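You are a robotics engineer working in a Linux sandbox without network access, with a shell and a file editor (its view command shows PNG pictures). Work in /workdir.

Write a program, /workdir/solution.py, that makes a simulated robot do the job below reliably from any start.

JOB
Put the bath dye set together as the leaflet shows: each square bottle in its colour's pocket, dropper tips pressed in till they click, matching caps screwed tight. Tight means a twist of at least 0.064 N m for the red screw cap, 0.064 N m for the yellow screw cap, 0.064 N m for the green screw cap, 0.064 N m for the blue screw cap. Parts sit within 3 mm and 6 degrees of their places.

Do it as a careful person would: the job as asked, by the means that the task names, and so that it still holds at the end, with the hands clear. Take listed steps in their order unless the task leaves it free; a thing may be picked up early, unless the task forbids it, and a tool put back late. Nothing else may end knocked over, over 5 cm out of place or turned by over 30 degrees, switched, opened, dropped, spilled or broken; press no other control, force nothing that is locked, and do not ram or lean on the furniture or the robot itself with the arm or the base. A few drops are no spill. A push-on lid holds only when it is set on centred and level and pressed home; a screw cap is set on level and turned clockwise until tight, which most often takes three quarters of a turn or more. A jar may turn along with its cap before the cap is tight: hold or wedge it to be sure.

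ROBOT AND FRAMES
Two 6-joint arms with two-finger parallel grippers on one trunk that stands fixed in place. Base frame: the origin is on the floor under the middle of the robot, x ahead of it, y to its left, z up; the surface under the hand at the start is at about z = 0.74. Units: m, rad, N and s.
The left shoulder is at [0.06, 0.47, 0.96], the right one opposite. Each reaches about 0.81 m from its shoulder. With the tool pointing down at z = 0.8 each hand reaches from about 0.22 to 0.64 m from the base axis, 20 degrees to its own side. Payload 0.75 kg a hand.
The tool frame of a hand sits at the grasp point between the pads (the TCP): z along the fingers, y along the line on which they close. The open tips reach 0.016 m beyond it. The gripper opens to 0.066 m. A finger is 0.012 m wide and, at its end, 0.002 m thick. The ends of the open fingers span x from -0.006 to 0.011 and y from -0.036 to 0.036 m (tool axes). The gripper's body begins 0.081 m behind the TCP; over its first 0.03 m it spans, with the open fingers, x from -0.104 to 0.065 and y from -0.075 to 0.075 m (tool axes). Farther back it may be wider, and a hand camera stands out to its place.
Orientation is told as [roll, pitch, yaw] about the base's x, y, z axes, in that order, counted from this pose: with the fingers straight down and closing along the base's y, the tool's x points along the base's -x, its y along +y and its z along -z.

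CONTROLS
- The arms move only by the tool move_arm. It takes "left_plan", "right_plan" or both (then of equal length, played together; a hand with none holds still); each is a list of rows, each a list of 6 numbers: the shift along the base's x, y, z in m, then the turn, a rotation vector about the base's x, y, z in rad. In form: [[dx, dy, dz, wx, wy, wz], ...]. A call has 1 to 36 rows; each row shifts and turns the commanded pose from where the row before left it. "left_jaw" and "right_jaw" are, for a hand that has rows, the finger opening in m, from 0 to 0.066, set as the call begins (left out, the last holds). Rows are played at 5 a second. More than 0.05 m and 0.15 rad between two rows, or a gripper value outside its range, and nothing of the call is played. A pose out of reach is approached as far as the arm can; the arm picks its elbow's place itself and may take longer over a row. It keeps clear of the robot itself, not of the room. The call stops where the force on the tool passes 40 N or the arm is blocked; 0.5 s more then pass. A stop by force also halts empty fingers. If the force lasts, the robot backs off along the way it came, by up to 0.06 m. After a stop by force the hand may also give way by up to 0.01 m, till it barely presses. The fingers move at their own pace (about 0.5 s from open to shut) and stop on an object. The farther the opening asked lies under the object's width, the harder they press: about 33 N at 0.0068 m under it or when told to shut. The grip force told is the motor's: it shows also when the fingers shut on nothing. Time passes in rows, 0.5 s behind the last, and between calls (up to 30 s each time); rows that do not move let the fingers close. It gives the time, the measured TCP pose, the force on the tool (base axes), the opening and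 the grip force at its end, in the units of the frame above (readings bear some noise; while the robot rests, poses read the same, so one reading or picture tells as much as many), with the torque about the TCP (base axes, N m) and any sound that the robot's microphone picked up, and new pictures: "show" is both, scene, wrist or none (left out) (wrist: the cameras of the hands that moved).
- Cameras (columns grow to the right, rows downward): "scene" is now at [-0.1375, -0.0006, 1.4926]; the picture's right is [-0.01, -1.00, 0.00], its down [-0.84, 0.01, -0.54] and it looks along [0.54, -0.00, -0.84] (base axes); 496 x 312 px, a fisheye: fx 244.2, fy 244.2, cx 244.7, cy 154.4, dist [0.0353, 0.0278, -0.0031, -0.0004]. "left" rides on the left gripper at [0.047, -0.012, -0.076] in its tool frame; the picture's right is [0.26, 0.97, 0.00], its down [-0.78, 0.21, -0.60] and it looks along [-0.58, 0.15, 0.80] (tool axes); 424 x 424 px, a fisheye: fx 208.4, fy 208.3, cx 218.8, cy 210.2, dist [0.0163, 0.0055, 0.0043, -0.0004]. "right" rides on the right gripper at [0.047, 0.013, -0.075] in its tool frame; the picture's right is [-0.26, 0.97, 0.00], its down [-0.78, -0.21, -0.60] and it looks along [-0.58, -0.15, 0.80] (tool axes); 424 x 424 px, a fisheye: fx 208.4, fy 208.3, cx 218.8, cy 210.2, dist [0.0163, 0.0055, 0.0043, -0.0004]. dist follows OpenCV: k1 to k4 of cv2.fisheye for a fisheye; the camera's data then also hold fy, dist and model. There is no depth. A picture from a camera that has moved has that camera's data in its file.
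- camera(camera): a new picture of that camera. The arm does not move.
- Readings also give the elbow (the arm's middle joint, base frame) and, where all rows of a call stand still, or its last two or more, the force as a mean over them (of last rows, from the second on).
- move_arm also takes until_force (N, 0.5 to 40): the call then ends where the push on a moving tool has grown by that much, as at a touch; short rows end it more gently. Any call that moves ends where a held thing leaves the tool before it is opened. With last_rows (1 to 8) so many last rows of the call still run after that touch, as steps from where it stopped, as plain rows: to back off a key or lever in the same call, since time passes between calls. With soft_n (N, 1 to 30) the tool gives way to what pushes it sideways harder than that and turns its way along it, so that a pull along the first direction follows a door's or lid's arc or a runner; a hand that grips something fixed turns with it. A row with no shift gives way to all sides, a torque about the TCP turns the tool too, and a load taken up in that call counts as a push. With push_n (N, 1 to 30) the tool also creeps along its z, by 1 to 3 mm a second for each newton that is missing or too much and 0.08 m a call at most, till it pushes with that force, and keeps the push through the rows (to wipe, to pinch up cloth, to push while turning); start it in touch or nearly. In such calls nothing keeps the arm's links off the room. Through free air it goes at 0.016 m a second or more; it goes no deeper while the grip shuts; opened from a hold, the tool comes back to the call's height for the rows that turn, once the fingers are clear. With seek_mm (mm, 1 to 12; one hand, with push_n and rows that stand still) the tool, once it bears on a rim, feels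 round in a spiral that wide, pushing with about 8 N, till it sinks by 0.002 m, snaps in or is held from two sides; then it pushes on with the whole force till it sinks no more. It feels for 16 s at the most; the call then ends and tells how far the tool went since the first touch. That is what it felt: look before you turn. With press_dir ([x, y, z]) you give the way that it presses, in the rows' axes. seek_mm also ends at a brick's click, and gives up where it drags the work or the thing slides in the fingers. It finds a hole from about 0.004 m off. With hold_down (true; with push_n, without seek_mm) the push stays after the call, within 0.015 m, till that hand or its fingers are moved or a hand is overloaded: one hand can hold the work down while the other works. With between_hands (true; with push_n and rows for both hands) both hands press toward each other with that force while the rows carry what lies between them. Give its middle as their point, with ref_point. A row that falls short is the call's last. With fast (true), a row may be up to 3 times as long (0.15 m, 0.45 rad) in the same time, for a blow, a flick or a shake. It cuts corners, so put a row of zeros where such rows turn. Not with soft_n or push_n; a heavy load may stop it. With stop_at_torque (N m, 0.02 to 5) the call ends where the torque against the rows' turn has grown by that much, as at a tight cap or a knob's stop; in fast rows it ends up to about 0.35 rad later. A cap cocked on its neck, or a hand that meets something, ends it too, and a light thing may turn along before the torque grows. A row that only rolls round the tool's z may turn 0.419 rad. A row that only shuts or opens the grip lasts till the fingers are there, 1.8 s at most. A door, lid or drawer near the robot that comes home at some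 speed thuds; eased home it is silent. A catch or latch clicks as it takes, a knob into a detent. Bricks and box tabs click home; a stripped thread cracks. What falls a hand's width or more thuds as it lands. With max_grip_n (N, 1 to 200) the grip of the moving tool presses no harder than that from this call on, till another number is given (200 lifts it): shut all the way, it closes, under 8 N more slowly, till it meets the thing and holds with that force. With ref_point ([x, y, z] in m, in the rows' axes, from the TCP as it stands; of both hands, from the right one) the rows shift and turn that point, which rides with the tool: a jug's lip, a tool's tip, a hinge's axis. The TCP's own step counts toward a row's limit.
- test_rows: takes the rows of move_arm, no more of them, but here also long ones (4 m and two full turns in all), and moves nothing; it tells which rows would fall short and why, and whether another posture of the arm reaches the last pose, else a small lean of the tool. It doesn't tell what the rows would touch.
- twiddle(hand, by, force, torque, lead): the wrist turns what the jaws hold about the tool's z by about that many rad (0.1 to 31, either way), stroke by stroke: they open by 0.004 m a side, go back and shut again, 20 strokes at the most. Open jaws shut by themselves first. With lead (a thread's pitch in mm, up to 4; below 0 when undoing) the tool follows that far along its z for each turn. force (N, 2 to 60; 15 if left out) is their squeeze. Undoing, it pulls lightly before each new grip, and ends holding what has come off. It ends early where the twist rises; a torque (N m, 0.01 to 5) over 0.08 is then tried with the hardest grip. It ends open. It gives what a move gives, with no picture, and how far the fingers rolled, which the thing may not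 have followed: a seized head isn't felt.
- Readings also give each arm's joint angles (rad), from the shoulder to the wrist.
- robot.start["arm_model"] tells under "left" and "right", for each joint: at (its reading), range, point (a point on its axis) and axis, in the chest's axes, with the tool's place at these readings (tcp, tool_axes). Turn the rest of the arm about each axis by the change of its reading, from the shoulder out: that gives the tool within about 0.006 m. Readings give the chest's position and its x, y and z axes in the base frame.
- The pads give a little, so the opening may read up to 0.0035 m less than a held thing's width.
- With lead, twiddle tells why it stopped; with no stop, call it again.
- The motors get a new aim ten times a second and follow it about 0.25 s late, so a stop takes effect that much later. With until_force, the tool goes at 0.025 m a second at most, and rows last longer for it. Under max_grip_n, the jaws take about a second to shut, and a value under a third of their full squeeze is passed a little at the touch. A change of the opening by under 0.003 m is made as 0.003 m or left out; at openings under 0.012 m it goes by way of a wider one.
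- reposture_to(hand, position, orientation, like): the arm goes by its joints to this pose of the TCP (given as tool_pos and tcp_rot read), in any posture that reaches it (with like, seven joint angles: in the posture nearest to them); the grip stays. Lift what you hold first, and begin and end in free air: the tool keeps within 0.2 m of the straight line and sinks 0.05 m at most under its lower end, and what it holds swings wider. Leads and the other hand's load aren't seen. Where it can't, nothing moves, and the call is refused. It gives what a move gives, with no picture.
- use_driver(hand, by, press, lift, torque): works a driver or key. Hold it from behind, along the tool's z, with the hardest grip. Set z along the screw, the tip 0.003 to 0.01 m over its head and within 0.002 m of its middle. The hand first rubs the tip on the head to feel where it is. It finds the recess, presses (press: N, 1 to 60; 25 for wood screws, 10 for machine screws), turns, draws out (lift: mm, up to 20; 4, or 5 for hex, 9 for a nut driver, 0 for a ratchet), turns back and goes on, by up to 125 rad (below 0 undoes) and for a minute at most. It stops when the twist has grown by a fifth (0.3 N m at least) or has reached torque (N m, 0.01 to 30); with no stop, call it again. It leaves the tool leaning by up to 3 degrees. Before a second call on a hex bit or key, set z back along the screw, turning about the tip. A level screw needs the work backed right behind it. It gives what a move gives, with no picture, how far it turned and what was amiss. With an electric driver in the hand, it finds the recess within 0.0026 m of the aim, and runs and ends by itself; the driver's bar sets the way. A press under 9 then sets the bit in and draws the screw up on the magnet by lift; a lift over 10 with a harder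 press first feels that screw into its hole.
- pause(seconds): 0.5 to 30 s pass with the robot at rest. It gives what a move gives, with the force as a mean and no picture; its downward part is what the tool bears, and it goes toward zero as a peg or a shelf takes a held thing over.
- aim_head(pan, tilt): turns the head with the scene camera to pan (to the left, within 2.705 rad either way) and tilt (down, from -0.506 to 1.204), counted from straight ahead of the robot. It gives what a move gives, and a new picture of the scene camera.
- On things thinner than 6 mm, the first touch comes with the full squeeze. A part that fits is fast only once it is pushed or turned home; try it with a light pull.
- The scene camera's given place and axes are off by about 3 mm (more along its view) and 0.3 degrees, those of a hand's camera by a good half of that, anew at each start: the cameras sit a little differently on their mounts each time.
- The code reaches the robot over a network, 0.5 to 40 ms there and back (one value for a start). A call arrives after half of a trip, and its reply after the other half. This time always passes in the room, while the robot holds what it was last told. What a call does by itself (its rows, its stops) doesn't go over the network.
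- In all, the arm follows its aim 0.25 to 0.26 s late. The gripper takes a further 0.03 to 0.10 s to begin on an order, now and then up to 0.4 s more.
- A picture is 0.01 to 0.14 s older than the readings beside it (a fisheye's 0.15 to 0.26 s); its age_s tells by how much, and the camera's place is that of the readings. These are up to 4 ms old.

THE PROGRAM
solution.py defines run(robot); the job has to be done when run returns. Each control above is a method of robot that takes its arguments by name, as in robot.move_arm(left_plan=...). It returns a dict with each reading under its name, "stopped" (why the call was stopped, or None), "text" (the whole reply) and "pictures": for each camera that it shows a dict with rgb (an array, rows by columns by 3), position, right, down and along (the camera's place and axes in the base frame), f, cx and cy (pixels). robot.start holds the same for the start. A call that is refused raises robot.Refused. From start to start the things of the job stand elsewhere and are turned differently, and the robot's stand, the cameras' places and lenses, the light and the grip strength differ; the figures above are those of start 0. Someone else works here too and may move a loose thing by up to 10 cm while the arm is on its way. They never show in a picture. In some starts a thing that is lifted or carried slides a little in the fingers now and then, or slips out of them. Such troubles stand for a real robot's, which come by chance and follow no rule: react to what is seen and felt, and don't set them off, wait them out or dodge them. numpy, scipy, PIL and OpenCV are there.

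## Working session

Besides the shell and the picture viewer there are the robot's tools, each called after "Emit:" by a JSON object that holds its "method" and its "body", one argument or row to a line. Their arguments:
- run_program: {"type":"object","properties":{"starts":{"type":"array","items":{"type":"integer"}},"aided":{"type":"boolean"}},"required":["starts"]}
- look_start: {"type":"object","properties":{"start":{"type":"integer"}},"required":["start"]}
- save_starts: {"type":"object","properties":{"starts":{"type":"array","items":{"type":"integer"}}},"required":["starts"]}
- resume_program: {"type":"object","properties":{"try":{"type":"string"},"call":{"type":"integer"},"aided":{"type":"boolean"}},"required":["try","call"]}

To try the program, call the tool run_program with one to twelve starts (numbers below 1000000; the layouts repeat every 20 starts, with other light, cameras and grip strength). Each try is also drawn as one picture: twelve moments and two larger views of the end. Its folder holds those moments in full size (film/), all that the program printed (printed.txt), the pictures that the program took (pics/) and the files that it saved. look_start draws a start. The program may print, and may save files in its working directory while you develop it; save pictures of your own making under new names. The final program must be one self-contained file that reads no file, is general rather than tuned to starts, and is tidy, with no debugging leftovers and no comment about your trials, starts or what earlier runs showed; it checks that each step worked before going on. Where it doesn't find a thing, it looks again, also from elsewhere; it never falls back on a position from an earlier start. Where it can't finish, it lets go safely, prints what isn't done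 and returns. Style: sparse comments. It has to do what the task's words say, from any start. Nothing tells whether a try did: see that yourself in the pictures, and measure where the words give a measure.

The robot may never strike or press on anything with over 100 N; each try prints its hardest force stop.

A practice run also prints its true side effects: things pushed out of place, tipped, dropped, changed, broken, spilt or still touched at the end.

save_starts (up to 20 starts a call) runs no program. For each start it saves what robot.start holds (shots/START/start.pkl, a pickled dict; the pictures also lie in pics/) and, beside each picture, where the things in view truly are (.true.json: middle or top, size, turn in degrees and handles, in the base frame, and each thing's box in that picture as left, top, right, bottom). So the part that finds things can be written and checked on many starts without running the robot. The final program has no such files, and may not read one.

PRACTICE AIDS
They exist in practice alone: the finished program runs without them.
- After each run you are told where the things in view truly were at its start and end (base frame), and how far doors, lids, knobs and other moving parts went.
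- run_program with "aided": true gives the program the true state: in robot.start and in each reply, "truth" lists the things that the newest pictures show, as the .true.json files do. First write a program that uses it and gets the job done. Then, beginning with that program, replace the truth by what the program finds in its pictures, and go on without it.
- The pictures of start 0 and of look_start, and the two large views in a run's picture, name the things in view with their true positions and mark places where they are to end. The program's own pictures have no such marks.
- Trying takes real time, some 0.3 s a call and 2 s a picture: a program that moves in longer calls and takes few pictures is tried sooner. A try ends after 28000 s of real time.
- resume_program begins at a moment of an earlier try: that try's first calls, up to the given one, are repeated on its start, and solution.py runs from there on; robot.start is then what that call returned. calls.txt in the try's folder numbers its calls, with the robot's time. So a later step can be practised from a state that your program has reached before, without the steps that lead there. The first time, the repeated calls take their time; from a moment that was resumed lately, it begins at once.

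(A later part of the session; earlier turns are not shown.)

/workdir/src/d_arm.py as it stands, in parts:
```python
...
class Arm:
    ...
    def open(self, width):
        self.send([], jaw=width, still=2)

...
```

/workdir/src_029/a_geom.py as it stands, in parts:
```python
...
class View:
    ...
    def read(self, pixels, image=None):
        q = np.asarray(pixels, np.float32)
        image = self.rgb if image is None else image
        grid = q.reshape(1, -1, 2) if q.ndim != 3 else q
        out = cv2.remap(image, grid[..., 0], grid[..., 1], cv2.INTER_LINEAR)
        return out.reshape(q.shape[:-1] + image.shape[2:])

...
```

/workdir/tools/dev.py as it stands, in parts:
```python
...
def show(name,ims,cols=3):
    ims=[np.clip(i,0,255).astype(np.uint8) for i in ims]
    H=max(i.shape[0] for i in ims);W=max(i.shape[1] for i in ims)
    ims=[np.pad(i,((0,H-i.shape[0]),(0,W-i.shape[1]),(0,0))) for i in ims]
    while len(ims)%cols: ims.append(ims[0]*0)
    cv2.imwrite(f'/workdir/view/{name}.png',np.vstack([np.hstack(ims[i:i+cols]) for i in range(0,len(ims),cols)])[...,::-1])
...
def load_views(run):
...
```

```bash
cd /workdir && cat src/d_arm.py src/c_round.py src/c_fingers.py
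```

```text
JOINTS = [0, 1, 3, 4, 5, 6]
FINE = [1, 3, 4, 5]
STIFFNESS = np.array([100.0, 320.0, 300.0, 20.0, 85.0, 12.0])
STRAIGHTEST = 0.42
OPEN = 0.066
STILL = [0.0] * 6


class Setback(Exception):
    """A step did not go as planned; it may be tried again."""


class Unfinished(Exception):
    """The job can't be carried on."""


def hand(point, yaw=0.0):
    """The tool at point with its fingers straight down."""
    return Pose(point, yawed(yaw) @ DOWNWARD)


class Chain:
    """Kinematics of one arm, from the robot's arm model."""

    def __init__(self, model, chest):
        self.rest = np.array(model["at"])[JOINTS]
        self.limits = np.array(model["range"])[JOINTS]
        self.points = chest(np.array(model["point"])[JOINTS])
        self.axes = unit(np.array(model["axis"])[JOINTS] @ chest.R.T)
        self.tool = chest @ Pose(model["tcp"], squared_up(np.array(model["tool_axes"]).T))
        self.shoulder = self.points[1]

    def solve(self, q):
        link, axes, points = Pose((0, 0, 0)), [], []
        for axis, point, angle in zip(self.axes, self.points, q - self.rest):
            axes.append(link.R @ axis)
            points.append(link(point))
            R = turn(axis * angle)
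            link = link @ Pose(point - R @ point, R)
        tool = link @ self.tool
        return tool, np.vstack([np.cross(axes, tool.p - np.array(points)).T, np.array(axes).T])

    def forward(self, q):
        return self.solve(q)[0]

    def inverse(self, pose, q):
        q = np.array(q, float)
        for _ in range(25):
            tool, J = self.solve(q)
            miss = tool.to(pose)
            if np.abs(miss).max() < 1e-6:
                break
            step = np.linalg.solve(J.T @ J + 1e-7 * np.eye(6), J.T @ miss)
            q += step * min(1.0, 0.25 / np.abs(step).max())
            q[2] = max(q[2], 0.26)
        return q


class Arm:
    """One arm, commanded in true poses: it allows for the joints' offsets and for their friction.

    A moving joint rests at aim + sag - play * direction; sag and play are learnt from each free move.
    """

    def __init__(self, robot, side):
        self.robot, self.side = robot, side
        self.sign = 1 if side == "left" else -1
        start = robot.start
        chest = Pose(start["chest position"], squared_up(np.array(start["chest axes"]).T))
        self.chain = Chain(start["arm_model"][side], chest)
        self.offsets, self.matched = np.zeros(6), False
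        self.slack = np.column_stack([[0, 0.023, 0.007, 0, -0.001, 0], [0.003, 0.018, 0.007, 0.0035, 0.004, 0.003]])
        self.slack_cov = np.array([np.diag([(0.4 * play) ** 2, (0.25 * play) ** 2]) for play in self.slack[:, 1]])
        self.heard = ""
        self.take(start)
        self.aim, self.aim_q, self.in_step = self.read_pose, self.q.copy(), False
        self.mount = self.read_pose.inv() @ View(start["pictures"][side]).cam
        self.load = self.held = self.width = None

    def take(self, reply):
        self.reply = reply
        R = Rotation.from_euler("xyz", reply[self.side + "_tcp_rot"]).as_matrix() @ DOWNWARD
        self.read_pose = Pose(reply[self.side + "_tool_pos"], R)
        self.q = self.chain.inverse(self.read_pose, np.array(reply[self.side + "_joint angles"])[JOINTS])
        self.gap = reply[self.side + "_finger_gap"]
        self.push, self.twist = reply[self.side + "_force"][2], reply[self.side + "_moment"][2]
        self.heard += reply.get("text", "").partition("heard:")[2].partition("\n")[0]

    @property
    def pose(self):
        return self.chain.forward(self.q + self.offsets)

    @property
    def windup(self):
        """The clockwise twist that the wrist exerts, by how far it trails its aim: steadier than the reading, but with an offset."""
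        return STIFFNESS[5] * self.sign * (self.q[5] - self.aim_q[5])

    def empty(self):
        return self.gap < 0.002

    def grips(self):
        return self.width - 0.0035 < self.gap < self.width + 0.0015

    def joints_for(self, pose, near):
        return self.chain.inverse(pose, near + self.offsets) - self.offsets

    def posture(self, pose):
        """The joint angles for pose, or None where it is out of reach."""
        x, y, _ = pose.p - self.chain.shoulder
        q = np.array([-self.sign * np.arctan2(y, x), 0.5, 1.3, 0.0, 1.35, 0.0])
        q[5] = -self.sign * turn_of(self.chain.forward(q).R.T @ pose.R)[2]
        q = self.joints_for(pose, q)
        q[5] = wrap(q[5])
        low, high = self.chain.limits.T
        fits = q[2] > STRAIGHTEST and (q > low + 0.08).all() and (q < high - 0.08).all()
        return q if fits and norm(self.chain.forward(q + self.offsets).to(pose)) < 1e-4 else None

    def outward(self, point):
        return unit((point - self.chain.shoulder) * [1, 1, 0])

    def distance(self, point):
        return norm((point - self.chain.shoulder)[:2])

    def drawn_in(self, pose):
        """The pose, brought toward the shoulder as far as is needed to reach it."""
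        for back in np.arange(0, 0.1, 0.004):
            if self.posture(pose.moved(-back * self.outward(pose.p))) is not None:
                return pose.moved(-back * self.outward(pose.p))
        return pose

    def admits(self, goal):
        """Whether the robot's own body leaves room for the tool at goal, and a little lower."""
        aims, q = [self.aim], self.q
        for pose in self.route([goal.raised(0.1), goal.raised(-0.006)], 0.05)[::-1][::2][::-1]:
            q = self.joints_for(pose, q)
            aims.append(self.chain.forward(q))
        rows = [a.to(b).tolist() for a, b in zip(aims, aims[1:])]
        return "body" not in self.robot.test_rows(**{self.side + "_plan": rows})["text"]

    def learn(self, before, direction):
        travel = np.abs(self.q - before).max()
        for j in range(6):
            self.slack_cov[j, 0, 0] += 0.001 ** 2 + (0.03 * travel) ** 2
            if direction[j]:
                h = np.array([1.0, -direction[j]])
                spread = self.slack_cov[j] @ h
                gain = spread / (h @ spread + 0.0015 ** 2 + (0.03 * travel) ** 2)
                self.slack[j] += gain * (self.q[j] - self.aim_q[j] - h @ self.slack[j])
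                self.slack_cov[j] -= np.outer(gain, spread)

    def send(self, aims, jaw=None, still=0, **options):
        """Plays the joint aims as rows, split where they are too long for one."""
        rows = []
        for q in aims:
            aim = self.chain.forward(q)
            step = self.aim.to(aim)
            count = int(max(norm(step[:3]) / 0.048, norm(step[3:]) / 0.145)) + 1
            rows += [(step / count).tolist()] * count
            self.aim, self.aim_q = aim, q
        rows = (rows + [STILL] * still) or [STILL]
        if jaw is not None:
            options[self.side + "_jaw"] = float(np.clip(jaw, 0, OPEN))
        for i in range(0, len(rows), 36):
            self.take(self.robot.move_arm(**{self.side + "_plan": rows[i:i + 36]}, **options))
            if self.reply["stopped"] or "out of reach" in self.reply["text"]:
                self.aim, self.aim_q, self.in_step = self.read_pose, self.q.copy(), False
                raise Setback(f"the {self.side} arm was stopped: {self.reply['stopped'] or 'it cannot get there'}")

    def reposture(self, pose):
        """Goes to pose by the joints, after which the commanded pose is known exactly."""
        q = self.posture(pose)
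        aim = self.chain.forward(q)
        angles = Rotation.from_matrix(aim.R @ DOWNWARD).as_euler("xyz")
        self.take(self.robot.reposture_to(hand=self.side, position=aim.p.tolist(), orientation=angles.tolist(),
                                          like=np.insert(q, 2, 0).tolist()))
        self.aim, self.aim_q, self.in_step = aim, q, True

    def follow(self, poses, **options):
        """Goes through the poses in free air."""
        sag, play = self.slack.T
        q, aim, aims, direction = self.q, self.aim_q, [], np.zeros(6)
        for pose in poses:
            goal = self.joints_for(pose, q)
            moving = np.abs(goal - q) > 0.0006
            direction = np.where(moving, np.sign(goal - q), direction)
            taut = np.where(moving, q - sag + play * direction, aim)
            if not aims and np.abs(taut - aim).max() > 0.01 and np.abs(goal - q).max() > 0.01:
                aims.append(taut)
            aim = np.where(moving, goal - sag + play * direction, aim)
            q = np.where(moving, goal, q)
            aims.append(aim)
        before = self.q
        self.send(aims, **options)
        self.learn(before, direction)

    def bear(self, poses, push=0.0, **options):
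        """Goes through the poses in touch with something: yielding to it, or pushing down with that many newtons."""
        q, aims, lead = self.q, [], np.sign(push) * self.slack[:, 1] * np.eye(6)[1] - self.slack[:, 0]
        for pose in poses:
            q = self.joints_for(pose, q)
            aims.append(q + lead - push * self.chain.solve(q)[1][2] / STIFFNESS)
        self.send(aims, **options)

    def route(self, goals, step=0.03):
        """Poses along straight lines through the goals; the wrist rolls the way that its range allows."""
        poses, here, start = [], self.pose, self.q
        for goal in goals:
            end = self.posture(goal)
            way = here.to(goal)
            long_way = end is not None and abs(end[5] - start[5]) > 1.5
            count = int(max(norm(way[:3]) / step, (abs(end[5] - start[5]) if long_way else norm(way[3:])) / 0.13)) + 1
            for t in np.arange(1, count + 1) / count:
                pose = here.moved(way[:3] * t, way[3:] * t)
                poses.append(Pose(pose.p, self.chain.forward(start + t * (end - start) + self.offsets).R) if long_way else pose)
            here, start = goal, start if end is None else end
        return poses

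    def move(self, *goals, step=0.03, **options):
        self.follow(self.route(goals, step), **options)

    def settle(self, goal, within=0.0006, tries=6):
        for _ in range(tries):
            miss = self.pose.to(goal)
            if norm(miss[:2]) < within and abs(miss[2]) < 2 * within and norm(miss[3:]) < 0.012:
                return
            self.move(goal, step=0.006)

    def drag(self, goal):
        """Goes to goal against a steady resistance, aiming beyond it by what the joints give way."""
        lead, slack = np.zeros(3), self.slack.copy()
        for attempt in range(6):
            miss = (goal.p - self.pose.p) * [1, 1, 0]
            if norm(miss) < 0.002:
                return
            lead += 0.8 * miss * min(1.0, 0.008 / norm(miss)) * (attempt > 0)
            self.move(goal.moved(lead), step=0.005)
            self.slack = slack.copy()

    def lower(self, goal, force):
        """Sinks toward goal till it is there or bears on something with that force; gives the height that is left.

        The shoulder does the sinking, while the wrist, which has little friction, keeps the lowest point on its line.
        """
        foot, (sag, play) = self.held(self.load.bottom * UP) if self.load else PAD * UP, self.slack.T
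        shoulder, free, left = max(self.aim_q[1], self.q[1] - sag[1] + play[1]), 2.0, np.inf
        for step in [0.001] + [0.003] * 20:
            tool, J = self.chain.solve(self.q + self.offsets)
            miss = goal(foot) - tool(foot)
            sunk, left = left + miss[2], -miss[2]
            if left < 0.001 or (sunk < 1 and self.push > free + force + (8.0 if sunk > 0.0015 else 0.0)):
                break
            if 0.002 < sunk < 1:
                free = min(self.push, 5.0)
            rates = np.vstack([J[:3] + np.cross(J[3:].T, tool.R @ foot).T, J[5]])[:, FINE]
            change = np.zeros(6)
            change[FINE] = np.linalg.solve(rates, [*miss[:2], -min(left, step), tool.to(goal)[5]])
            aim = self.q + change - sag + play * np.clip(change / 0.001, -1, 1)
            aim[1] = shoulder = shoulder + change[1]
            self.send([aim])
        return left

    def relax(self):
        """Takes the push off the tool and leaves it where it is."""
        self.send([self.q - self.slack[:, 0]])

    def shut(self, force=200):
        self.send([], jaw=0, still=4 if force > 50 else 7, max_grip_n=force)

    def open(self, width):
        self.send([], jaw=width, still=2)

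    def look(self):
        self.take(self.robot.pause(seconds=0.5))
        view = View(self.robot.camera(camera=self.side)["pictures"][self.side])
        view.q, view.gap, view.tool = self.q, self.gap, self.pose
        view.cam = view.tool @ self.mount
        view.free = past_fingers(view)
        return view

    def fit_mount(self, views):
        """Refines the camera's place on the gripper from the open fingers, which stay dark in all the views."""
        view = View({**self.robot.start["pictures"][self.side], "rgb": np.max([v.rgb for v in views], 0)})
        view.cam, edges = self.mount, finger_edges(views[0].gap)
        shifts = box(*[(-0.007, 0.007)] * 3, 0.0008)
        start = Pose(shifts[np.argmax(agreement(view, edges, Pose((0, 0, 0)), shifts))])
        fit = fit_edges(view, lambda _: edges, Pose((0, 0, 0)), information([0.003] * 3 + [0.002] * 3), (3, 2, 2), start=start)
        if fit.share > 0.6:
            self.mount = fit.pose.inv() @ self.mount

    def calibrate(self, sightings, stand):
        """The joint offsets that make all sightings of the level stand agree, its pose then, and the misfit."""
        spread = np.array([0.015, 0.015, 0.015, 0.06, 0.06, 0.06, 0.004, 0.004, 0.001, 0.012])
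        whiten = [np.linalg.cholesky(loosened(info, [3e-4] * 3 + [4e-3] * 3)).T for _, _, info in sightings]

        def miss(x):
            place = stand.moved(x[6:9], x[9] * UP).inv()
            gaps = [place @ self.chain.forward(q + x[:6]) @ self.mount @ seen for q, seen, _ in sightings]
            return np.concatenate([x / spread] + [w @ np.r_[d.p, turn_of(d.R)] for w, d in zip(whiten, gaps)])

        x = np.zeros(10)
        for _ in range(4):
            r = miss(x)
            J = np.column_stack([(miss(x + 1e-6 * e) - r) / 1e-6 for e in np.eye(10)])
            x -= np.linalg.lstsq(J, r, rcond=None)[0]
        return x[:6], stand.moved(x[6:9], x[9] * UP), float(np.abs(miss(x)).max())


class Turned:
    """A solid of revolution, given by its profile: (radius, height) in mm, from the bottom up."""

    def __init__(self, profile):
        self.profile = np.array(profile, float) / 1000
        r, z = self.profile.T
        self.normals = unit(np.stack([np.diff(z), -np.diff(r)], 1))

    def radius(self, z):
        r, heights = self.profile.T
        return np.interp(z, heights + 1e-7 * np.arange(len(r)), r, left=-1, right=-1)

    def hides(self, points, eye):
        track = points[:, None] + unit(eye - points)[:, None] * np.arange(0.0008, 0.06, 0.0008)[:, None]
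        return (np.hypot(track[..., 0], track[..., 1]) < self.radius(track[..., 2]) - 0.00005).any(1)

    def outline(self, eye, step=(0, 0, 0), spacing=0.001, group=0):
        """Its silhouette, including the places where it stands out against itself."""
        away, bearing = np.hypot(*eye[:2]), np.arctan2(eye[1], eye[0])
        parts = []
        for i, (r, z) in enumerate(self.profile[1:-1]):
            below, above = self.normals[i], self.normals[i + 1]
            if below[0] * above[1] - below[1] * above[0] > 0:
                ring = circle(r, z, step, group, max(8, int(2 * np.pi * r / spacing)))
                sight = eye - ring.point
                facing = np.stack([(sight * ring.normal).sum(1), sight[:, 2]], 1) @ np.array([below, above]).T > 0
                ring.normal = ring.normal * (below + above)[0] + UP * (below + above)[1]
                parts.append(ring[facing[:, 0] != facing[:, 1]])
        for a, b, (nr, nz) in zip(self.profile, self.profile[1:], self.normals):
            cosine = (nr * a[0] + nz * (a[1] - eye[2])) / (nr * away + 1e-12)
            if abs(cosine) < 0.98 and norm(b - a) > 2 * spacing:
                for angle in bearing + np.array([1, -1]) * np.arccos(cosine):
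                    out = np.array([np.cos(angle), np.sin(angle), 0])
                    ends = [out * r + z * UP for r, z in (a + (b - a) * t for t in (0.08, 0.92))]
                    parts.append(line(*ends, out * nr + nz * UP, step, group, spacing))
        edges = joined(parts)
        return edges[~self.hides(edges.point, eye)]

    def ring(self, eye, radius, z, step=(0, 0, 0), group=1, spacing=0.001):
        edges = circle(radius / 1000, z / 1000, step, group, max(8, int(2 * np.pi * radius / 1000 / spacing)))
        return edges[~self.hides(edges.point, eye)]

    def inside(self, heights):
        return np.vstack([circle(0.6 * self.radius(z / 1000), z / 1000, 0, count=6).point for z in heights])

    def hull(self):
        return np.vstack([circle(r + 0.001, z, 0, count=12).point for r, z in self.profile])


FINGER_END, PAD = 0.016, 0.01
FINGER_SECTIONS = np.array([  # z, x from, x to, y from, y to, in mm from the middle of the pad's plane
    [17, -2.5, 9.5, -0.7, 3.2], [-35, -21, 19.5, 3.5, 25], [-43, -23, 26, 4, 29], [-56, -29, 29, 2, 29], [-74, -29, 24, 2, 26]])


def finger_edges(gap):
    """The outlines of both fingers, in the tool's frame."""
    parts = []
    for side in (-1, 1):
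        for a, b, normal in (((-2.6, 0.33, 12.7), (-22.6, 5.8, -43.4), (0, -1, 0)),
                             ((0.4, 0.0, 16.0), (6.2, 0.0, 16.0), (0, -1, 0)),
                             ((9.0, 3.76, 12.5), (17.1, 20.7, -27.5), (1, 0.3, 0))):
            a, b = (np.array([a, b]) / 1000 + [0, gap / 2, 0]) * [1, side, 1]
            parts.append(line(a, b, np.array(normal) * [1, side, 1], (0.7, 0.15, 0.15), spacing=0.002))
    return joined(parts)


def finger_sections(gap, side):
    """Points round one finger at many heights, in the tool's frame."""
    levels = np.linspace(FINGER_SECTIONS[0, 0], FINGER_SECTIONS[-1, 0], 19)
    x0, x1, y0, y1 = [np.interp(-levels, -FINGER_SECTIONS[:, 0], c) for c in FINGER_SECTIONS[:, 1:].T]
    return np.stack([np.stack([x0 + t * (x1 - x0), side * (y + 500 * gap), levels], -1)
                     for t in (0, 0.33, 0.67, 1) for y in (y0, y1)], 1) / 1000


def past_fingers(view):
    """A mask of the pixels that show the room rather than the gripper or the lens's dark rim."""
    rows, cols = np.indices(view.rgb.shape[:2])
    free = (np.hypot(cols - view.centre[0], rows - view.centre[1]) < 1.1 * view.f[0]) & (rows < 0.86 * len(rows))
    free = free.astype(np.uint8)
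    for side in (-1, 1):
        pixels = np.round(view.project(view.tool(finger_sections(view.gap, side)))).astype(np.int32)
        for pair in zip(pixels, pixels[1:]):
            cv2.fillConvexPoly(free, cv2.convexHull(np.concatenate(pair)), 0)
    return cv2.erode(free, np.ones((3, 3), np.uint8)).astype(np.float32)
```

```bash
cd /workdir && cat src/a_geom.py src/b_edges.py src/c_stand.py
```

```text
"""Assembles the bath dye set: bottles into their pockets, dropper tips pressed in, caps screwed on."""
import itertools
from functools import cached_property

import cv2
import numpy as np
from scipy.spatial.transform import Rotation

UP = np.array([0.0, 0.0, 1.0])
DOWNWARD = np.diag([-1.0, 1.0, -1.0])
TABLE = 0.74
HUES = {"red": (355, 24, 0.33), "yellow": (46, 22, 0.38), "green": (135, 45, 0.2), "blue": (228, 38, 0.17)}  # hue, width, saturation


def turn(w):
    return cv2.Rodrigues(np.asarray(w, float))[0]


def turn_of(R):
    return Rotation.from_matrix(R).as_rotvec()


def yawed(angle):
    return turn([0.0, 0.0, angle])


def yaw_of(R):
    return float(np.arctan2(R[1, 0], R[0, 0]))


def wrap(angle, period=2 * np.pi):
    return (angle + period / 2) % period - period / 2


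def norm(v):
    return float(np.linalg.norm(v))


def ramp(value, zero, one):
    return np.clip((value - zero) / (one - zero), 0, 1)


def unit(v):
    return v / (np.linalg.norm(v, axis=-1, keepdims=True) + 1e-12)


class Pose:
    def __init__(self, p, R=None):
        self.p = np.array(p, float)
        self.R = np.eye(3) if R is None else np.array(R, float)

    def __call__(self, points):
        return np.asarray(points, float) @ self.R.T + self.p

    def __matmul__(self, other):
        return Pose(self(other.p), self.R @ other.R)

    def inv(self):
        return Pose(-self.R.T @ self.p, self.R.T)

    def moved(self, shift, spin=(0, 0, 0)):
        return Pose(self.p + shift, turn(spin) @ self.R)

    def to(self, other):
        return np.r_[other.p - self.p, turn_of(other.R @ self.R.T)]

    def raised(self, height):
        return Pose(self.p + height * UP, self.R)


def squared_up(M):
    u, _, v = np.linalg.svd(np.asarray(M, float))
    return u @ v


class View:
    """A fisheye picture and the pose of its camera."""

    def __init__(self, picture):
        self.rgb = np.asarray(picture["rgb"], np.float32)
        self.f = np.array([picture["f"], picture.get("fy", picture["f"])])
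        self.centre = np.array([picture["cx"], picture["cy"]])
        self.k = np.asarray(picture.get("dist", np.zeros(4)), float)
        axes = np.array([picture["right"], picture["down"], picture["along"]]).T
        self.cam = Pose(picture["position"], squared_up(axes))
        self.free = np.ones(self.rgb.shape[:2], np.float32)
        self.tool = None

    def bend(self, t):
        s = t * t
        return t * (1 + s * (self.k[0] + s * (self.k[1] + s * (self.k[2] + s * self.k[3]))))

    def project(self, points):
        c = (np.asarray(points) - self.cam.p) @ self.cam.R
        r = np.hypot(c[..., 0], c[..., 1]) + 1e-12
        angle = np.minimum(np.arctan2(r, c[..., 2]), 1.6)
        return c[..., :2] * (self.bend(angle) / r)[..., None] * self.f + self.centre

    def rays(self, pixels):
        m = (np.asarray(pixels, float) - self.centre) / self.f
        d = np.hypot(m[..., 0], m[..., 1]) + 1e-12
        grid = np.linspace(0, 1.6, 400)
        t = np.interp(d, self.bend(grid), grid)
        return np.concatenate([m * (np.sin(t) / d)[..., None], np.cos(t)[..., None]], -1) @ self.cam.R.T

    def on_level(self, pixels, z):
        r = self.rays(pixels)
        return self.cam.p + r * ((z - self.cam.p[2]) / r[..., 2])[..., None]

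    def read(self, pixels, image=None):
        q = np.asarray(pixels, np.float32)
        image = self.rgb if image is None else image
        grid = q.reshape(1, -1, 2) if q.ndim != 3 else q
        out = cv2.remap(image, grid[..., 0], grid[..., 1], cv2.INTER_LINEAR)
        return out.reshape(q.shape[:-1] + image.shape[2:])

    def sample(self, points, image=None):
        return self.read(self.project(points), image)

    def hide(self, points):
        """Marks the pixels within the points' outline as showing nothing of use."""
        cv2.fillConvexPoly(self.free, cv2.convexHull(np.round(self.project(points)).astype(np.int32)), 0)

    @cached_property
    def smooth(self):
        return cv2.GaussianBlur(self.rgb, (0, 0), 0.8)

    @cached_property
    def grain(self):
        """The direction across the edges as a doubled angle, of length 1 where they are strong."""
        gx, gy = [cv2.Sobel(self.smooth, cv2.CV_32F, *order) / 8 for order in ((1, 0), (0, 1))]
        xx, xy, yy = (gx * gx).mean(2), (gx * gy).mean(2), (gy * gy).mean(2)
        return np.stack([xx - yy, 2 * xy], -1) / (xx + yy + 2.5 ** 2)[..., None]

    @cached_property
    def likeness(self):
        """How much each pixel looks like each of the colours, like white, and dimmer than something near it."""
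        hue, _, top = np.moveaxis(cv2.cvtColor(self.smooth, cv2.COLOR_RGB2HSV), -1, 0)
        saturation = (top - self.smooth.min(-1)) / (top + 10)
        out = {colour: ramp(saturation, 0.55 * full, full) * ramp(np.abs(wrap(hue - middle, 360)), width + 6, width - 4)
               for colour, (middle, width, full) in HUES.items()}
        low = self.smooth.min(-1)
        dim = ramp(low / (cv2.dilate(low, np.ones((21, 21), np.uint8)) + 1), 0.85, 0.7)
        return {**out, "white": ramp(saturation, 0.45, 0.28) * ramp(top, 55, 105), "dim": dim}


def level_grid(centre, half, step, yaw=0.0):
    """World points of a horizontal raster; columns run along the yawed x, rows along the yawed y."""
    x, y = np.meshgrid(*[np.arange(-round(h / step), round(h / step) + 1) * step for h in half])
    return Pose(centre, yawed(yaw))(np.stack([x, y, 0 * x], -1))



def box(x, y, z, spacing=0.012):
    """Points that fill a box, given its extent along each axis."""
    axes = [np.linspace(low, high, int((high - low) / spacing) + 2) for low, high in (x, y, z)]
    return np.stack(np.meshgrid(*axes), -1).reshape(-1, 3)

class Edges:
    """Samples on a thing's edges: point, tangent, outward normal, and the colour step expected outward."""

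    def __init__(self, point, tangent, normal, step, group=0):
        self.point, self.tangent, self.normal = point, tangent, normal
        self.step = np.broadcast_to(np.asarray(step, float), point.shape).copy()
        self.group = np.broadcast_to(group, len(point)).copy()

    def fields(self):
        return self.point, self.tangent, self.normal, self.step, self.group

    def __add__(self, other):
        return Edges(*[np.concatenate(pair) for pair in zip(self.fields(), other.fields())])

    def __getitem__(self, keep):
        return Edges(*[f[keep] for f in self.fields()])

    def __len__(self):
        return len(self.point)


def joined(parts):
    return sum(parts[1:], parts[0])


def line(a, b, normal, step, group=0, spacing=0.003):
    a, b = np.array(a, float), np.array(b, float)
    t = np.linspace(0, 1, max(2, int(norm(b - a) / spacing) + 1))[:, None]
    ones = np.ones_like(t)
    return Edges(a + t * (b - a), ones * unit(b - a), ones * np.array(normal, float), step, group)


def rectangle(centre, size, step, group=0, spacing=0.003, trim=0.003):
    sides = []
    for axis in (0, 1):
        along = np.eye(3)[1 - axis] * (size[1 - axis] / 2 - trim)
        for normal in (np.eye(3)[axis], -np.eye(3)[axis]):
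            middle = np.array(centre) + normal * size[axis] / 2
            sides.append(line(middle - along, middle + along, normal, step, group, spacing))
    return joined(sides)


def circle(radius, z, step, group=0, count=48):
    a = np.arange(count) * 2 * np.pi / count
    normal = np.stack([np.cos(a), np.sin(a), 0 * a], 1)
    return Edges(normal * radius + z * UP, np.cross(UP, normal), normal, step, group)


def find_edges(view, edges, pose, reach):
    """Looks across each projected sample for the expected step; gives its pixel, direction and strength."""
    at = view.project(pose(edges.point))
    along = unit(view.project(pose(edges.point + 1e-4 * edges.tangent)) - at)
    across = along[:, ::-1] * [-1, 1]
    outward = view.project(pose(edges.point + 1e-4 * edges.normal)) - at
    across *= np.sign((outward * across).sum(1))[:, None]
    s = np.arange(-reach - 1, reach + 1.01, 0.5)
    track = at[:, None] + across[:, None] * s[:, None]
    profile = sum(view.read(track + k * along[:, None]) for k in (-1, 0, 1)) / 3
    change = (profile[:, 3:] - profile[:, :-3]) / 1.5
    slope = (change * edges.step[:, None]).sum(2)
    unsigned = ~edges.step.any(1)
    slope[unsigned] = np.linalg.norm(change[unsigned], axis=2) / np.sqrt(3)
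    s = (s[3:] + s[:-3]) / 2
    k = np.argmax((slope * np.exp(-0.5 * (s / (reach + 0.5)) ** 2))[:, 1:-1], 1) + 1
    i = np.arange(len(at))
    a, b, c = slope[i, k - 1], slope[i, k], slope[i, k + 1]
    offset = s[k] + 0.25 * np.clip((a - c) / np.minimum(a - 2 * b + c, -1e-6), -2, 2)
    found = at + across * offset[:, None]
    seen = np.minimum(view.read(at, view.free), view.read(found, view.free)) > 0.9
    return found, across, np.where((b >= a) & (b >= c), b, 0) * seen, seen


def agreement(view, edges, pose, shifts):
    """How well the picture's edges run along the thing's, for each shift of its pose: 1 at best."""
    if len(shifts) > 1000:
        return np.concatenate([agreement(view, edges, pose, shifts[i:i + 1000]) for i in range(0, len(shifts), 1000)])
    points = pose(edges.point)
    x, y = unit(view.project(pose(edges.point + 1e-4 * edges.tangent)) - view.project(points)).T
    pixels = view.project(points + shifts[:, None])
    free = view.read(pixels, view.free)
    agree = (view.read(pixels, view.grain) * np.stack([y * y - x * x, -2 * x * y], 1)).sum(2)
    return (agree * free).sum(1) / np.maximum(free.sum(1), 0.6 * len(edges))


def information(sigma):
    return np.diag(1 / np.asarray(sigma, float) ** 2)


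def loosened(info, sigma):
    return np.linalg.inv(np.linalg.inv(info + 1e-3 * np.eye(6)) + np.diag(np.asarray(sigma, float) ** 2))


class Fit:
    """A pose found in a picture; info is what that picture tells of it, known includes the prior."""

    def __init__(self, pose, info, known, hits, seen):
        self.pose, self.info, self.known, self.hits, self.seen = pose, info, known, hits, seen
        self.share = hits / max(seen, 1)


def fit_edges(view, model, prior, known, reaches, floor=5.0, start=None, blur=0.45):
    """Refines a pose so that the edges of model(eye), eye being the camera in the thing's frame, meet the picture's.

    known is the prior's information on shifts along, then turns about, the thing's own axes.
    Each group of edges may lie a little outward or inward, as blur and glare make it.
    """
    pose, bias = start or prior, np.zeros(4)
    weight = np.diag(np.r_[np.zeros(6), np.full(4, 1 / 0.25 ** 2)])
    weight[:6, :6] = known
    for reach in reaches:
        edges = model(pose.inv()(view.cam.p))
        found, across, strength, seen = find_edges(view, edges, pose, reach)
        use = strength > floor
        if use.sum() < 6:
            return Fit(prior, np.zeros((6, 6)), known, 0, int(seen.sum()))
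        point, found, across = edges.point[use], found[use], across[use]
        groups = np.eye(4)[edges.group[use]]
        scale = max(blur, reach / 4)
        for _ in range(3):
            def miss(x):
                return ((view.project((pose @ Pose(x[:3], turn(x[3:])))(point)) - found) * across).sum(1)
            r = miss(np.zeros(6))
            J = np.column_stack([(miss(1e-5 * e) - r) / 1e-5 for e in np.eye(6)] + [groups])
            r = r + groups @ bias
            w = 1 / (1 + (r / scale) ** 2) ** 2 / (2 * scale) ** 2
            away = prior.inv() @ pose
            H = J.T @ (J * w[:, None]) + weight
            x = -np.linalg.solve(H, J.T @ (w * r) + weight @ np.r_[away.p, turn_of(away.R), bias])
            pose, bias = pose @ Pose(x[:3], turn(x[3:6])), bias + x[6:]
    total = np.linalg.inv(np.linalg.inv(H)[:6, :6])
    return Fit(pose, total - known, total, int((np.abs(r) < 1.8 * blur).sum()), int(seen.sum()))

COLOURS = ("red", "yellow", "green", "blue")
STAND_TOP = TABLE + 0.034
POCKET_PITCH = 0.062
POCKET_Y = 0.0075
LABEL_Y = -0.0277
LABEL_RGB = ((235, 70, 80), (240, 230, 90), (70, 195, 105), (60, 105, 215))
LABEL_STEP = ((0, 0.5, 0.5), (0, 0, 1), (1, 0, 0), (1, 0, 0))
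GREY = np.full(3, 1 / 3)


def pocket_centre(k):
    return np.array([(k - 1.5) * POCKET_PITCH, POCKET_Y, 0.0])


def stand_edges(eye):
    """The stand's pockets, labels and outline. Where a side shows, the outline runs along its foot, where the red begins."""
    outline = rectangle((0, 0, -0.0005), (0.2594, 0.0837), (0, -0.5, -0.5), 0)
    beyond = ((eye - outline.point) * outline.normal).sum(1)
    outline.point[beyond > 0, 2] = TABLE + 0.0005 - STAND_TOP
    outline.step[beyond > -0.003], outline.group[beyond > -0.003] = (0.9, -0.5, -0.5), 3
    parts = [outline]
    for k in range(4):
        parts.append(rectangle(pocket_centre(k) - 0.001 * UP, (0.0354, 0.0354), GREY, 1))
        parts.append(rectangle(((k - 1.5) * POCKET_PITCH, LABEL_Y, 0.0003), (0.0457, 0.0198), LABEL_STEP[k], 2))
    return joined(parts)


def stand_template(step, parts, eye):
    """The stand's top, with the parts in it drawn as they lean over it when seen from eye."""
    fine, corner = step / 3, np.array([round(0.13 / step * 3), round(0.042 / step * 3)])
    g = level_grid((0, 0, 0), (0.13, 0.042), fine)
    image = np.full(g.shape, 235, np.float32)
    for k in range(4):
        dx = np.abs(g[..., 0] - (k - 1.5) * POCKET_PITCH)
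        image[(dx < 0.0177) & (np.abs(g[..., 1] - POCKET_Y) < 0.0177)] = 125
        image[(dx < 0.023) & (np.abs(g[..., 1] - LABEL_Y) < 0.01)] = LABEL_RGB[k]
    for part in parts:
        points = part.in_stand()
        points = (points - points[:, 2:] * eye / eye[2])[:, :2]
        paint = np.array(LABEL_RGB[part.pocket]) * part.dyed + part.pale
        cv2.fillConvexPoly(image, cv2.convexHull(np.round(points / fine + corner).astype(np.int32)), paint.tolist())
    size = (2 * round(0.13 / step) + 1, 2 * round(0.042 / step) + 1)
    return cv2.GaussianBlur(cv2.resize(image, size, interpolation=cv2.INTER_AREA), (0, 0), 0.8)


def tints(rgb):
    """Brightness and two colour differences, little affected by the light's strength."""
    r, g, b = np.moveaxis(np.log(rgb + 25), -1, 0)
    return np.stack([0.7 * np.log(rgb.min(-1) + 25), r - g, 0.5 * (r + g) - b], -1).astype(np.float32)


def match_stand(view, centre, half, yaws, parts=(), step=0.003):
    """The best match of the stand's top within a square about centre: (score, pose)."""
    best, centre = (-1.0, None), np.r_[centre[:2], STAND_TOP]
    for yaw in yaws:
        template = tints(stand_template(step, parts, (view.cam.p - centre) @ yawed(yaw)))
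        grid = level_grid(centre, (half + 0.13, half + 0.042), step, yaw)
        image = tints(cv2.GaussianBlur(view.sample(grid), (0, 0), 0.6))
        free = view.sample(grid, view.free) > 0.5
        if free.sum() < template.size / 6:
            continue
        image[~free] = image[free].mean(0)
        _, score, _, (col, row) = cv2.minMaxLoc(cv2.matchTemplate(image, template, cv2.TM_CCOEFF_NORMED))
        if score > best[0]:
            best = (score, Pose(grid[row + template.shape[0] // 2, col + template.shape[1] // 2], yawed(yaw)))
    return best


def find_stand(view, parts):
    """The pose of the stand, with these parts in it, in a picture of the whole table; None where it isn't seen."""
    score, pose = match_stand(view, (0.38, 0.05), 0.3, np.radians(np.arange(-180, 180, 6)), parts)
    if score < 0.45:
        return None
    for part in parts:
        view.hide(pose(part.in_stand()))
    fit = fit_edges(view, stand_edges, pose, information([0.01, 0.01, 0.001, 0.01, 0.01, 0.1]), (2, 1.5, 1))
    return Pose((*fit.pose.p[:2], STAND_TOP), yawed(yaw_of(fit.pose.R))) if fit.share > 0.5 else None
```

```bash
cd /workdir && ls runs/030_start17 && grep -vE "step foot|start foot|bear " runs/030_start17/printed.txt | cut -c1-230 | sed -n 40,175p
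```

```text
calls.txt
film
film.png
pics
printed.txt
snap_108.pkl
snap_147.pkl
snap_153.pkl
snap_33.pkl
snap_59.pkl
snap_69.pkl
solution.py
views.seq
[42 76.2]    shut left p [500.6   89.35 772.11] F [-2.0, 2.5, 4.7] Mz -0.07 gap 26.1 g 32.0
[48 83.5]    dragged left p [499.83  66.13 772.75] err [-0.29  1.24 -2.46] [-0.12  0.37 -0.17] F [-1.0, -2.6, -6.2] Mz 0.04 gap 26.1 g 31.8
[54 94.5]    dragged left p [404.83  60.36 774.8 ] err [-4.16 -4.54 -0.41] [-0.58  0.15  1.55] F [2.8, -6.2, -6.9] Mz 0.36 gap 26.4 g 31.9
[56 96.4]    open left p [404.04  59.35 774.59] F [-1.6, 3.3, 0.2] Mz -0.02 gap 45.2 g 0.0
[59 102.8]    match 0.77 [392.  -4. 774.] yaw -90.0
[59 102.8]    v13 fit find_stand 456/534 at [393.34  -2.8  774.43] moved [1.34 1.2  0.43] [ 0.14  0.   -2.08]
[59 102.8]    pulled [393.34  -2.8  774.  ] yaw -92.1 dye stand [0.389, -0.002, 0.757] y-93 t0; bottle tray [0.389, 0.355, 0.745] y-91 t0; cap tray [0.388, -0.293, 0.748] y-82 t0
[59 102.8] SNAP red bottle
[62 110.2]       scan bottle red 0.18 [(0.8, [394.0, 325.0]), (0.33, [428.0, 164.0]), (0.32, [545.0, 441.0])]
[62 110.2]       scan bottle yellow 0.18 [(0.8, [395.0, 457.0])]
[62 110.2]       scan bottle green 0.18 [(0.72, [394.0, 259.0])]
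[62 110.2]       scan bottle blue 0.18 [(0.76, [394.0, 391.0])]
[62 110.2]    noted [('red bottle', [394.0, 325.0]), ('yellow bottle', [395.0, 457.0]), ('green bottle', [394.0, 259.0]), ('blue bottle', [394.0, 391.0])]
[62 110.2] == pick left red bottle [394.48 325.24 744.  ] yaw 0.0
[63 117.7]    open left p [451.23 343.19 944.  ] F [-3.3, 1.4, -0.8] Mz 0.02 gap 52.1 g 0.1
[66 122.6]       scan bottle red 0.018 [(0.78, [392.0, 324.0])]
[66 122.6]    v15 fit sight 111/281 at [392.34 323.48 743.97] moved [ 0.21 -0.2  -0.03] [-0.11 -0.14  2.69]
[66 122.6]       scan bottle red 0.14 [(0.78, [392.0, 324.0])]
[66 122.6]    noted [('red bottle', [392.0, 324.0]), ('yellow bottle', [395.0, 457.0]), ('green bottle', [394.0, 259.0]), ('blue bottle', [394.0, 391.0])]
Trying again: the red bottle is not where it was.
[68 128.0]    open left p [395.79 277.43 868.  ] F [-3.2, 2.3, -2.8] Mz -0.03 gap 64.0 g 0.0
[69 129.4] SNAP red bottle
[69 129.4] == pick left red bottle [392.13 323.68 744.  ] yaw 0.0
[70 130.6]    open left p [396.68 276.9  901.3 ] F [-0.2, 0.1, -2.2] Mz 0.05 gap 52.1 g 0.1
[73 132.8]       scan bottle red 0.018 [(0.78, [393.0, 323.0])]
[73 132.8]    v16 fit sight 225/307 at [393.01 323.66 744.66] moved [0.09 0.77 0.66] [0.16 0.48 2.29]
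[73 132.8]       in tool [ 46.67   2.06 125.22] red stock bottle [0.389, 0.322, 0.782] y-88 t0
[74 134.8]    settled left p [393.94 319.91 845.11] err [ 0.8  -0.34  0.45] [ 0.01 -0.12 -0.12] F [1.1, -0.2, 1.2] Mz 0.01 gap 52.1 g 0.0
[76 135.8]       scan bottle red 0.005 [(0.75, [393.0, 324.0])]
[76 135.8]    v17 fit sight 202/261 at [392.95 323.8  744.4 ] moved [-0.06  0.15 -0.26] [-0.02 -0.18  0.25]
[76 135.8]       in tool [  3.59  -0.87 100.21] 
[80 140.0]    lowered left 0.8 left p [394.38 319.92 803.73] err [ 1.28 -0.49  0.83] [-0.03 -0.49 -0.18] F [0.7, 0.4, 1.8] Mz 0.01 gap 52.1 g 0.1
[81 141.6]    shut left p [394.54 320.03 803.41] F [0.4, -0.2, 6.7] Mz 0.01 gap 33.0 g 31.9
[82 143.2] == place left red bottle [392.95 323.8  744.4 ] yaw -87.5
[85 148.8]    v18 fit sight_load 20/106 at [405.22  85.42 796.73] moved [ 0.04  0.01 -0.35] [ 0.   -0.01 -0.  ]
[85 148.8]    v18 fit sight_load 81/141 at [404.24  85.1  779.36] moved [ -0.94  -0.32 -17.72] [ 0.04 -0.86 -0.01]
[85 148.8]       held [ 5.07 -0.12 77.03] [-0.08 -0.85  0.03] | red stock bottle [0.397, 0.085, 0.812] y-3 t2
[85 148.8]    v18 fit sight_stand 372/392 at [396.57  -0.85 774.11] moved [3.23 1.95 0.11] [ 0.16 -0.12  0.13]
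[85 148.8]       off centre [0. 0.]
[88 152.1]    settled left p [412.61  91.97 857.83] err [-0.66  0.36 -2.52] [ 0.41  0.06 -0.4 ] F [0.4, -0.7, -3.3] Mz -0.02 gap 19.1 g 32.1
[90 153.1]    v19 fit sight_load 96/142 at [407.52  92.1  777.9 ] moved [ 0.62 -0.03 -3.4 ] [-0.    0.41  0.02]
[90 153.1]    v19 fit sight_load 100/142 at [407.57  92.08 777.71] moved [ 0.68 -0.05 -3.59] [-0.01  0.42  0.02]
[90 153.1]       held [ 4.4  -0.14 80.42] [-0.06 -0.44  0.01] | red stock bottle [0.401, 0.091, 0.814] y-3 t3
[90 153.1]    v19 fit sight_stand 359/375 at [396.28  -0.72 774.03] moved [-0.29  0.13 -0.08] [-0.03  0.16 -0.  ]
[90 153.1]       off centre [0. 0.]
[91 154.6]    settled left p [411.84  90.36 862.08] err [-0.2  -1.46 -0.54] [-0.07  0.2   0.14] F [5.5, -6.6, -2.1] Mz -0.03 gap 19.1 g 32.2
[105 165.2]    lowered left 7.2 left p [414.45  90.6  832.73] err [ 2.44 -1.31  7.11] [0.84 0.99 0.13] F [-2.2, 3.3, 10.8] Mz 0.02 gap 19.1 g 32.0
[107 167.1]    open left p [414.35  90.49 833.14] F [-3.5, 3.7, -1.9] Mz 0.02 gap 47.2 g 0.0
[108 168.7] SNAP yellow bottle
[108 168.7] == pick left yellow bottle [394.56 457.11 744.  ] yaw 80.0
[111 174.8]       scan bottle yellow 0.018 [(0.84, [395.0, 456.0])]
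[111 174.8]    v20 fit sight 198/303 at [393.93 456.99 744.05] moved [-0.64  0.68  0.05] [ 0.44  0.12 -4.36]
[111 174.8]       in tool [ 46.4   -0.37 128.59] yellow stock bottle [0.39, 0.454, 0.782] y-96 t0
[112 176.6]    settled left p [393.18 453.01 845.05] err [-0.49 -0.59  1.  ] [-0.09 -0.17  0.42] F [0.9, -0.4, 2.1] Mz 0.03 gap 52.1 g 0.0
[114 177.7]       scan bottle yellow 0.005 [(0.76, [394.0, 456.0])]
[114 177.7]    v21 fit sight 182/261 at [393.52 456.83 744.8 ] moved [-0.41 -0.16  0.74] [-0.06  0.05  0.09]
[114 177.7]       in tool [ 3.47  0.01 99.85] 
[119 182.7]    lowered left -1.7 left p [393.41 453.54 801.58] err [ 0.14  0.1  -1.72] [-0.67  0.61 -0.12] F [-1.6, 0.1, 1.4] Mz 0.0 gap 52.1 g 0.0
[120 184.3]    shut left p [393.14 453.14 801.39] F [0.4, -0.5, 3.7] Mz 0.01 gap 33.0 g 31.9
[121 185.8] == place left yellow bottle [393.52 456.83 744.8 ] yaw -94.3
[124 191.6]    v22 fit sight_load 103/182 at [404.59  30.84 786.6 ] moved [-0.2  -0.15  0.67] [ 0.28 -0.09 -0.  ]
[124 191.6]    v22 fit sight_load 114/192 at [404.53  30.67 786.45] moved [-0.26 -0.32  0.53] [ 0.36 -0.1  -0.  ]
[124 191.6]       held [ 3.85 -0.2  56.06] [-0.07  0.28 -0.  ] | yellow stock bottle [0.399, 0.03, 0.823] y-93 t2
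[124 191.6]    v22 fit sight_stand 247/260 at [396.15  -0.81 774.24] moved [-0.13 -0.09  0.21] [-0.15  0.01 -0.11]
[124 191.6]       off centre [0. 0.]
[128 195.6]    settled left p [405.85  25.36 840.65] err [ 0.88 -0.98  1.34] [-0.43  0.14 -0.06] F [-6.3, 8.2, -0.7] Mz 0.0 gap 33.0 g 31.8
[130 196.7]    v23 fit sight_load 116/194 at [405.6   28.23 784.55] moved [-0.03 -0.06 -0.19] [ 0.19 -0.04 -0.  ]
[130 196.7]    v23 fit sight_load 112/192 at [405.59  28.23 784.66] moved [-0.03 -0.06 -0.08] [ 0.15 -0.04 -0.  ]
[130 196.7]       held [ 3.79 -0.22 56.26] [-0.11  0.47 -0.  ] | yellow stock bottle [0.399, 0.028, 0.822] y-93 t1
[130 196.7]    v23 fit sight_stand 238/253 at [396.43  -0.71 774.21] moved [ 0.28  0.1  -0.04] [-0.02 -0.01 -0.05]
[130 196.7]       off centre [0. 0.]
[130 196.7]    settled left p [405.96  25.26 840.86] err [ 0.62 -1.44  2.39] [-0.34  0.1  -0.01] F [-7.2, 7.8, -1.1] Mz 0.02 gap 33.0 g 32.0
[144 207.6]    lowered left 5.6 left p [405.96  25.15 807.01] err [ 0.66 -1.53  5.54] [0.42 0.51 0.27] F [-2.6, 2.4, 11.3] Mz 0.17 gap 33.0 g 32.0
[146 209.5]    open left p [406.18  24.75 807.02] F [3.0, -4.3, -0.2] Mz -0.03 gap 47.2 g 0.1
[147 211.0] SNAP green bottle
[147 211.0] == pick left green bottle [394.1  258.94 744.  ] yaw 0.0
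[150 216.1]       scan bottle green 0.018 []
[150 216.1]       scan bottle green 0.14 [(0.49, [397.0, 197.0])]
[150 216.1]    noted [('blue bottle', [394.0, 391.0])]
Trying again: the green bottle is not where it was.
[152 218.9]    open left p [442.46 259.12 869.4 ] F [2.6, -1.1, -1.1] Mz 0.04 gap 64.0 g 0.0
[153 220.2] SNAP green bottle
[156 222.7]       scan bottle green 0.18 [(0.38, [397.0, 201.0])]
[156 222.7]    noted [('blue bottle', [394.0, 391.0])]
[159 225.7]       scan bottle green 0.18 [(0.37, [396.0, 191.0])]
[159 225.7]    noted [('blue bottle', [394.0, 391.0])]
[162 229.6]       scan bottle green 0.18 [(0.48, [394.0, 203.0])]
[162 229.6]    noted [('blue bottle', [394.0, 391.0])]
[165 233.9]       scan bottle green 0.18 []
[165 233.9]    noted [('blue bottle', [394.0, 391.0])]
[168 238.5]       scan bottle green 0.18 []
[168 238.5]    noted [('blue bottle', [394.0, 391.0])]
[171 243.2]       scan bottle green 0.18 []
[171 243.2]    noted [('blue bottle', [394.0, 391.0])]
[174 247.8]       scan bottle green 0.18 []
[174 247.8]    noted [('blue bottle', [394.0, 391.0])]
[177 252.2]       scan bottle green 0.18 []
[177 252.2]    noted [('blue bottle', [394.0, 391.0])]
[180 257.8]       scan bottle green 0.18 []
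[180 257.8]    noted [('blue bottle', [394.0, 391.0])]
[183 263.0]       scan bottle green 0.18 [(0.31, [404.0, 178.0])]
[183 263.0]    noted [('blue bottle', [394.0, 391.0])]
[186 267.3]       scan bottle green 0.18 []
[186 267.3]    noted [('blue bottle', [394.0, 391.0])]
[189 272.8]       scan bottle green 0.18 []
[189 272.8]    noted [('blue bottle', [394.0, 391.0])]
[192 277.3]       scan bottle green 0.18 []
[192 277.3]    noted [('blue bottle', [394.0, 391.0])]
[196 284.2]       scan bottle green 0.18 []
[196 284.2]    noted [('blue bottle', [394.0, 391.0])]
[200 292.6]       scan bottle green 0.18 []
[200 292.6]    noted [('blue bottle', [394.0, 391.0])]
[204 301.2]       scan bottle green 0.18 []
[204 301.2]    noted [('blue bottle', [394.0, 391.0])]
[207 305.2]       scan bottle green 0.18 []
[207 305.2]    noted [('blue bottle', [394.0, 391.0])]
[211 313.7]       scan bottle green 0.18 []
[211 313.7]    noted [('blue bottle', [394.0, 391.0])]
[214 317.8]       scan bottle green 0.18 []
[214 317.8]    noted [('blue bottle', [394.0, 391.0])]
[218 324.8]       scan bottle green 0.18 []
[218 324.8]    noted [('blue bottle', [394.0, 391.0])]
[221 328.5]       scan bottle green 0.18 []
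[221 328.5]    noted [('blue bottle', [394.0, 391.0])]
[224 332.6]       scan bottle green 0.18 []
[224 332.6]    noted [('blue bottle', [394.0, 391.0])]
[227 336.7]       scan bottle green 0.18 [(0.3, [354.0, -225.0])]
[227 336.7]    noted [('blue bottle', [394.0, 391.0])]
[230 340.4]       scan bottle green 0.18 []
[230 340.4]    noted [('blue bottle', [394.0, 391.0])]
[233 344.5]       scan bottle green 0.18 []
[233 344.5]    noted [('blue bottle', [394.0, 391.0])]
[236 348.3]       scan bottle green 0.18 []
[236 348.3]    noted [('blue bottle', [394.0, 391.0])]
[239 351.4]       scan bottle green 0.18 []
[239 351.4]    noted [('blue bottle', [394.0, 391.0])]
```

```bash
cd /workdir && ls runs/030_start17/film && sed -n 78,90p runs/030_start17/calls.txt | cut -c1-400 && cat > tools/k40.py <<'E'
exec(open('/workdir/tools/dev.py').read())
V,_=load_views('030_start17')
for i,v in enumerate(V[13:27],13):
    print(i,v.tag,getattr(v,'call',None),[(t['centre'],t['tilt']) for t in v.truth or [] if 'green stock' in t['name']])
show('f',[V[i].rgb for i in (15,16,17,18,20,24)],3)
E
python3 tools/k40.py
```

```text
00_0s.png
01_23s.png
02_42s.png
03_59s.png
04_88s.png
05_103s.png
06_135s.png
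07_160s.png
08_201s.png
09_257s.png
10_304s.png
11_369s.png
78 138.5 s move_arm
79 139.3 s move_arm
80 140.0 s move_arm
81 141.6 s move_arm
82 143.2 s move_arm
83 147.8 s move_arm
84 148.8 s pause
85 148.9 s camera
86 150.3 s move_arm
87 151.3 s move_arm
88 152.1 s move_arm
89 153.1 s pause
90 153.1 s camera
13 scene None [([0.388, 0.256, 0.782], 0)]
14 search 62 [([0.388, 0.256, 0.782], 0)]
15 sight 66 [([0.388, 0.256, 0.782], 0)]
16 sight 73 [([0.388, 0.256, 0.782], 0)]
17 sight 76 [([0.388, 0.256, 0.782], 0)]
18 sight_socket 85 [([0.392, 0.196, 0.763], 109)]
19 sight_socket 90 [([0.392, 0.196, 0.763], 109)]
20 sight 111 [([0.392, 0.196, 0.763], 109)]
21 sight 114 [([0.392, 0.196, 0.763], 109)]
22 sight_socket 124 [([0.392, 0.196, 0.763], 109)]
23 sight_socket 130 [([0.392, 0.196, 0.763], 109)]
24 sight 150 [([0.392, 0.196, 0.763], 109)]
25 search 156 [([0.392, 0.196, 0.763], 109)]
26 search 159 [([0.392, 0.196, 0.763], 109)]
```

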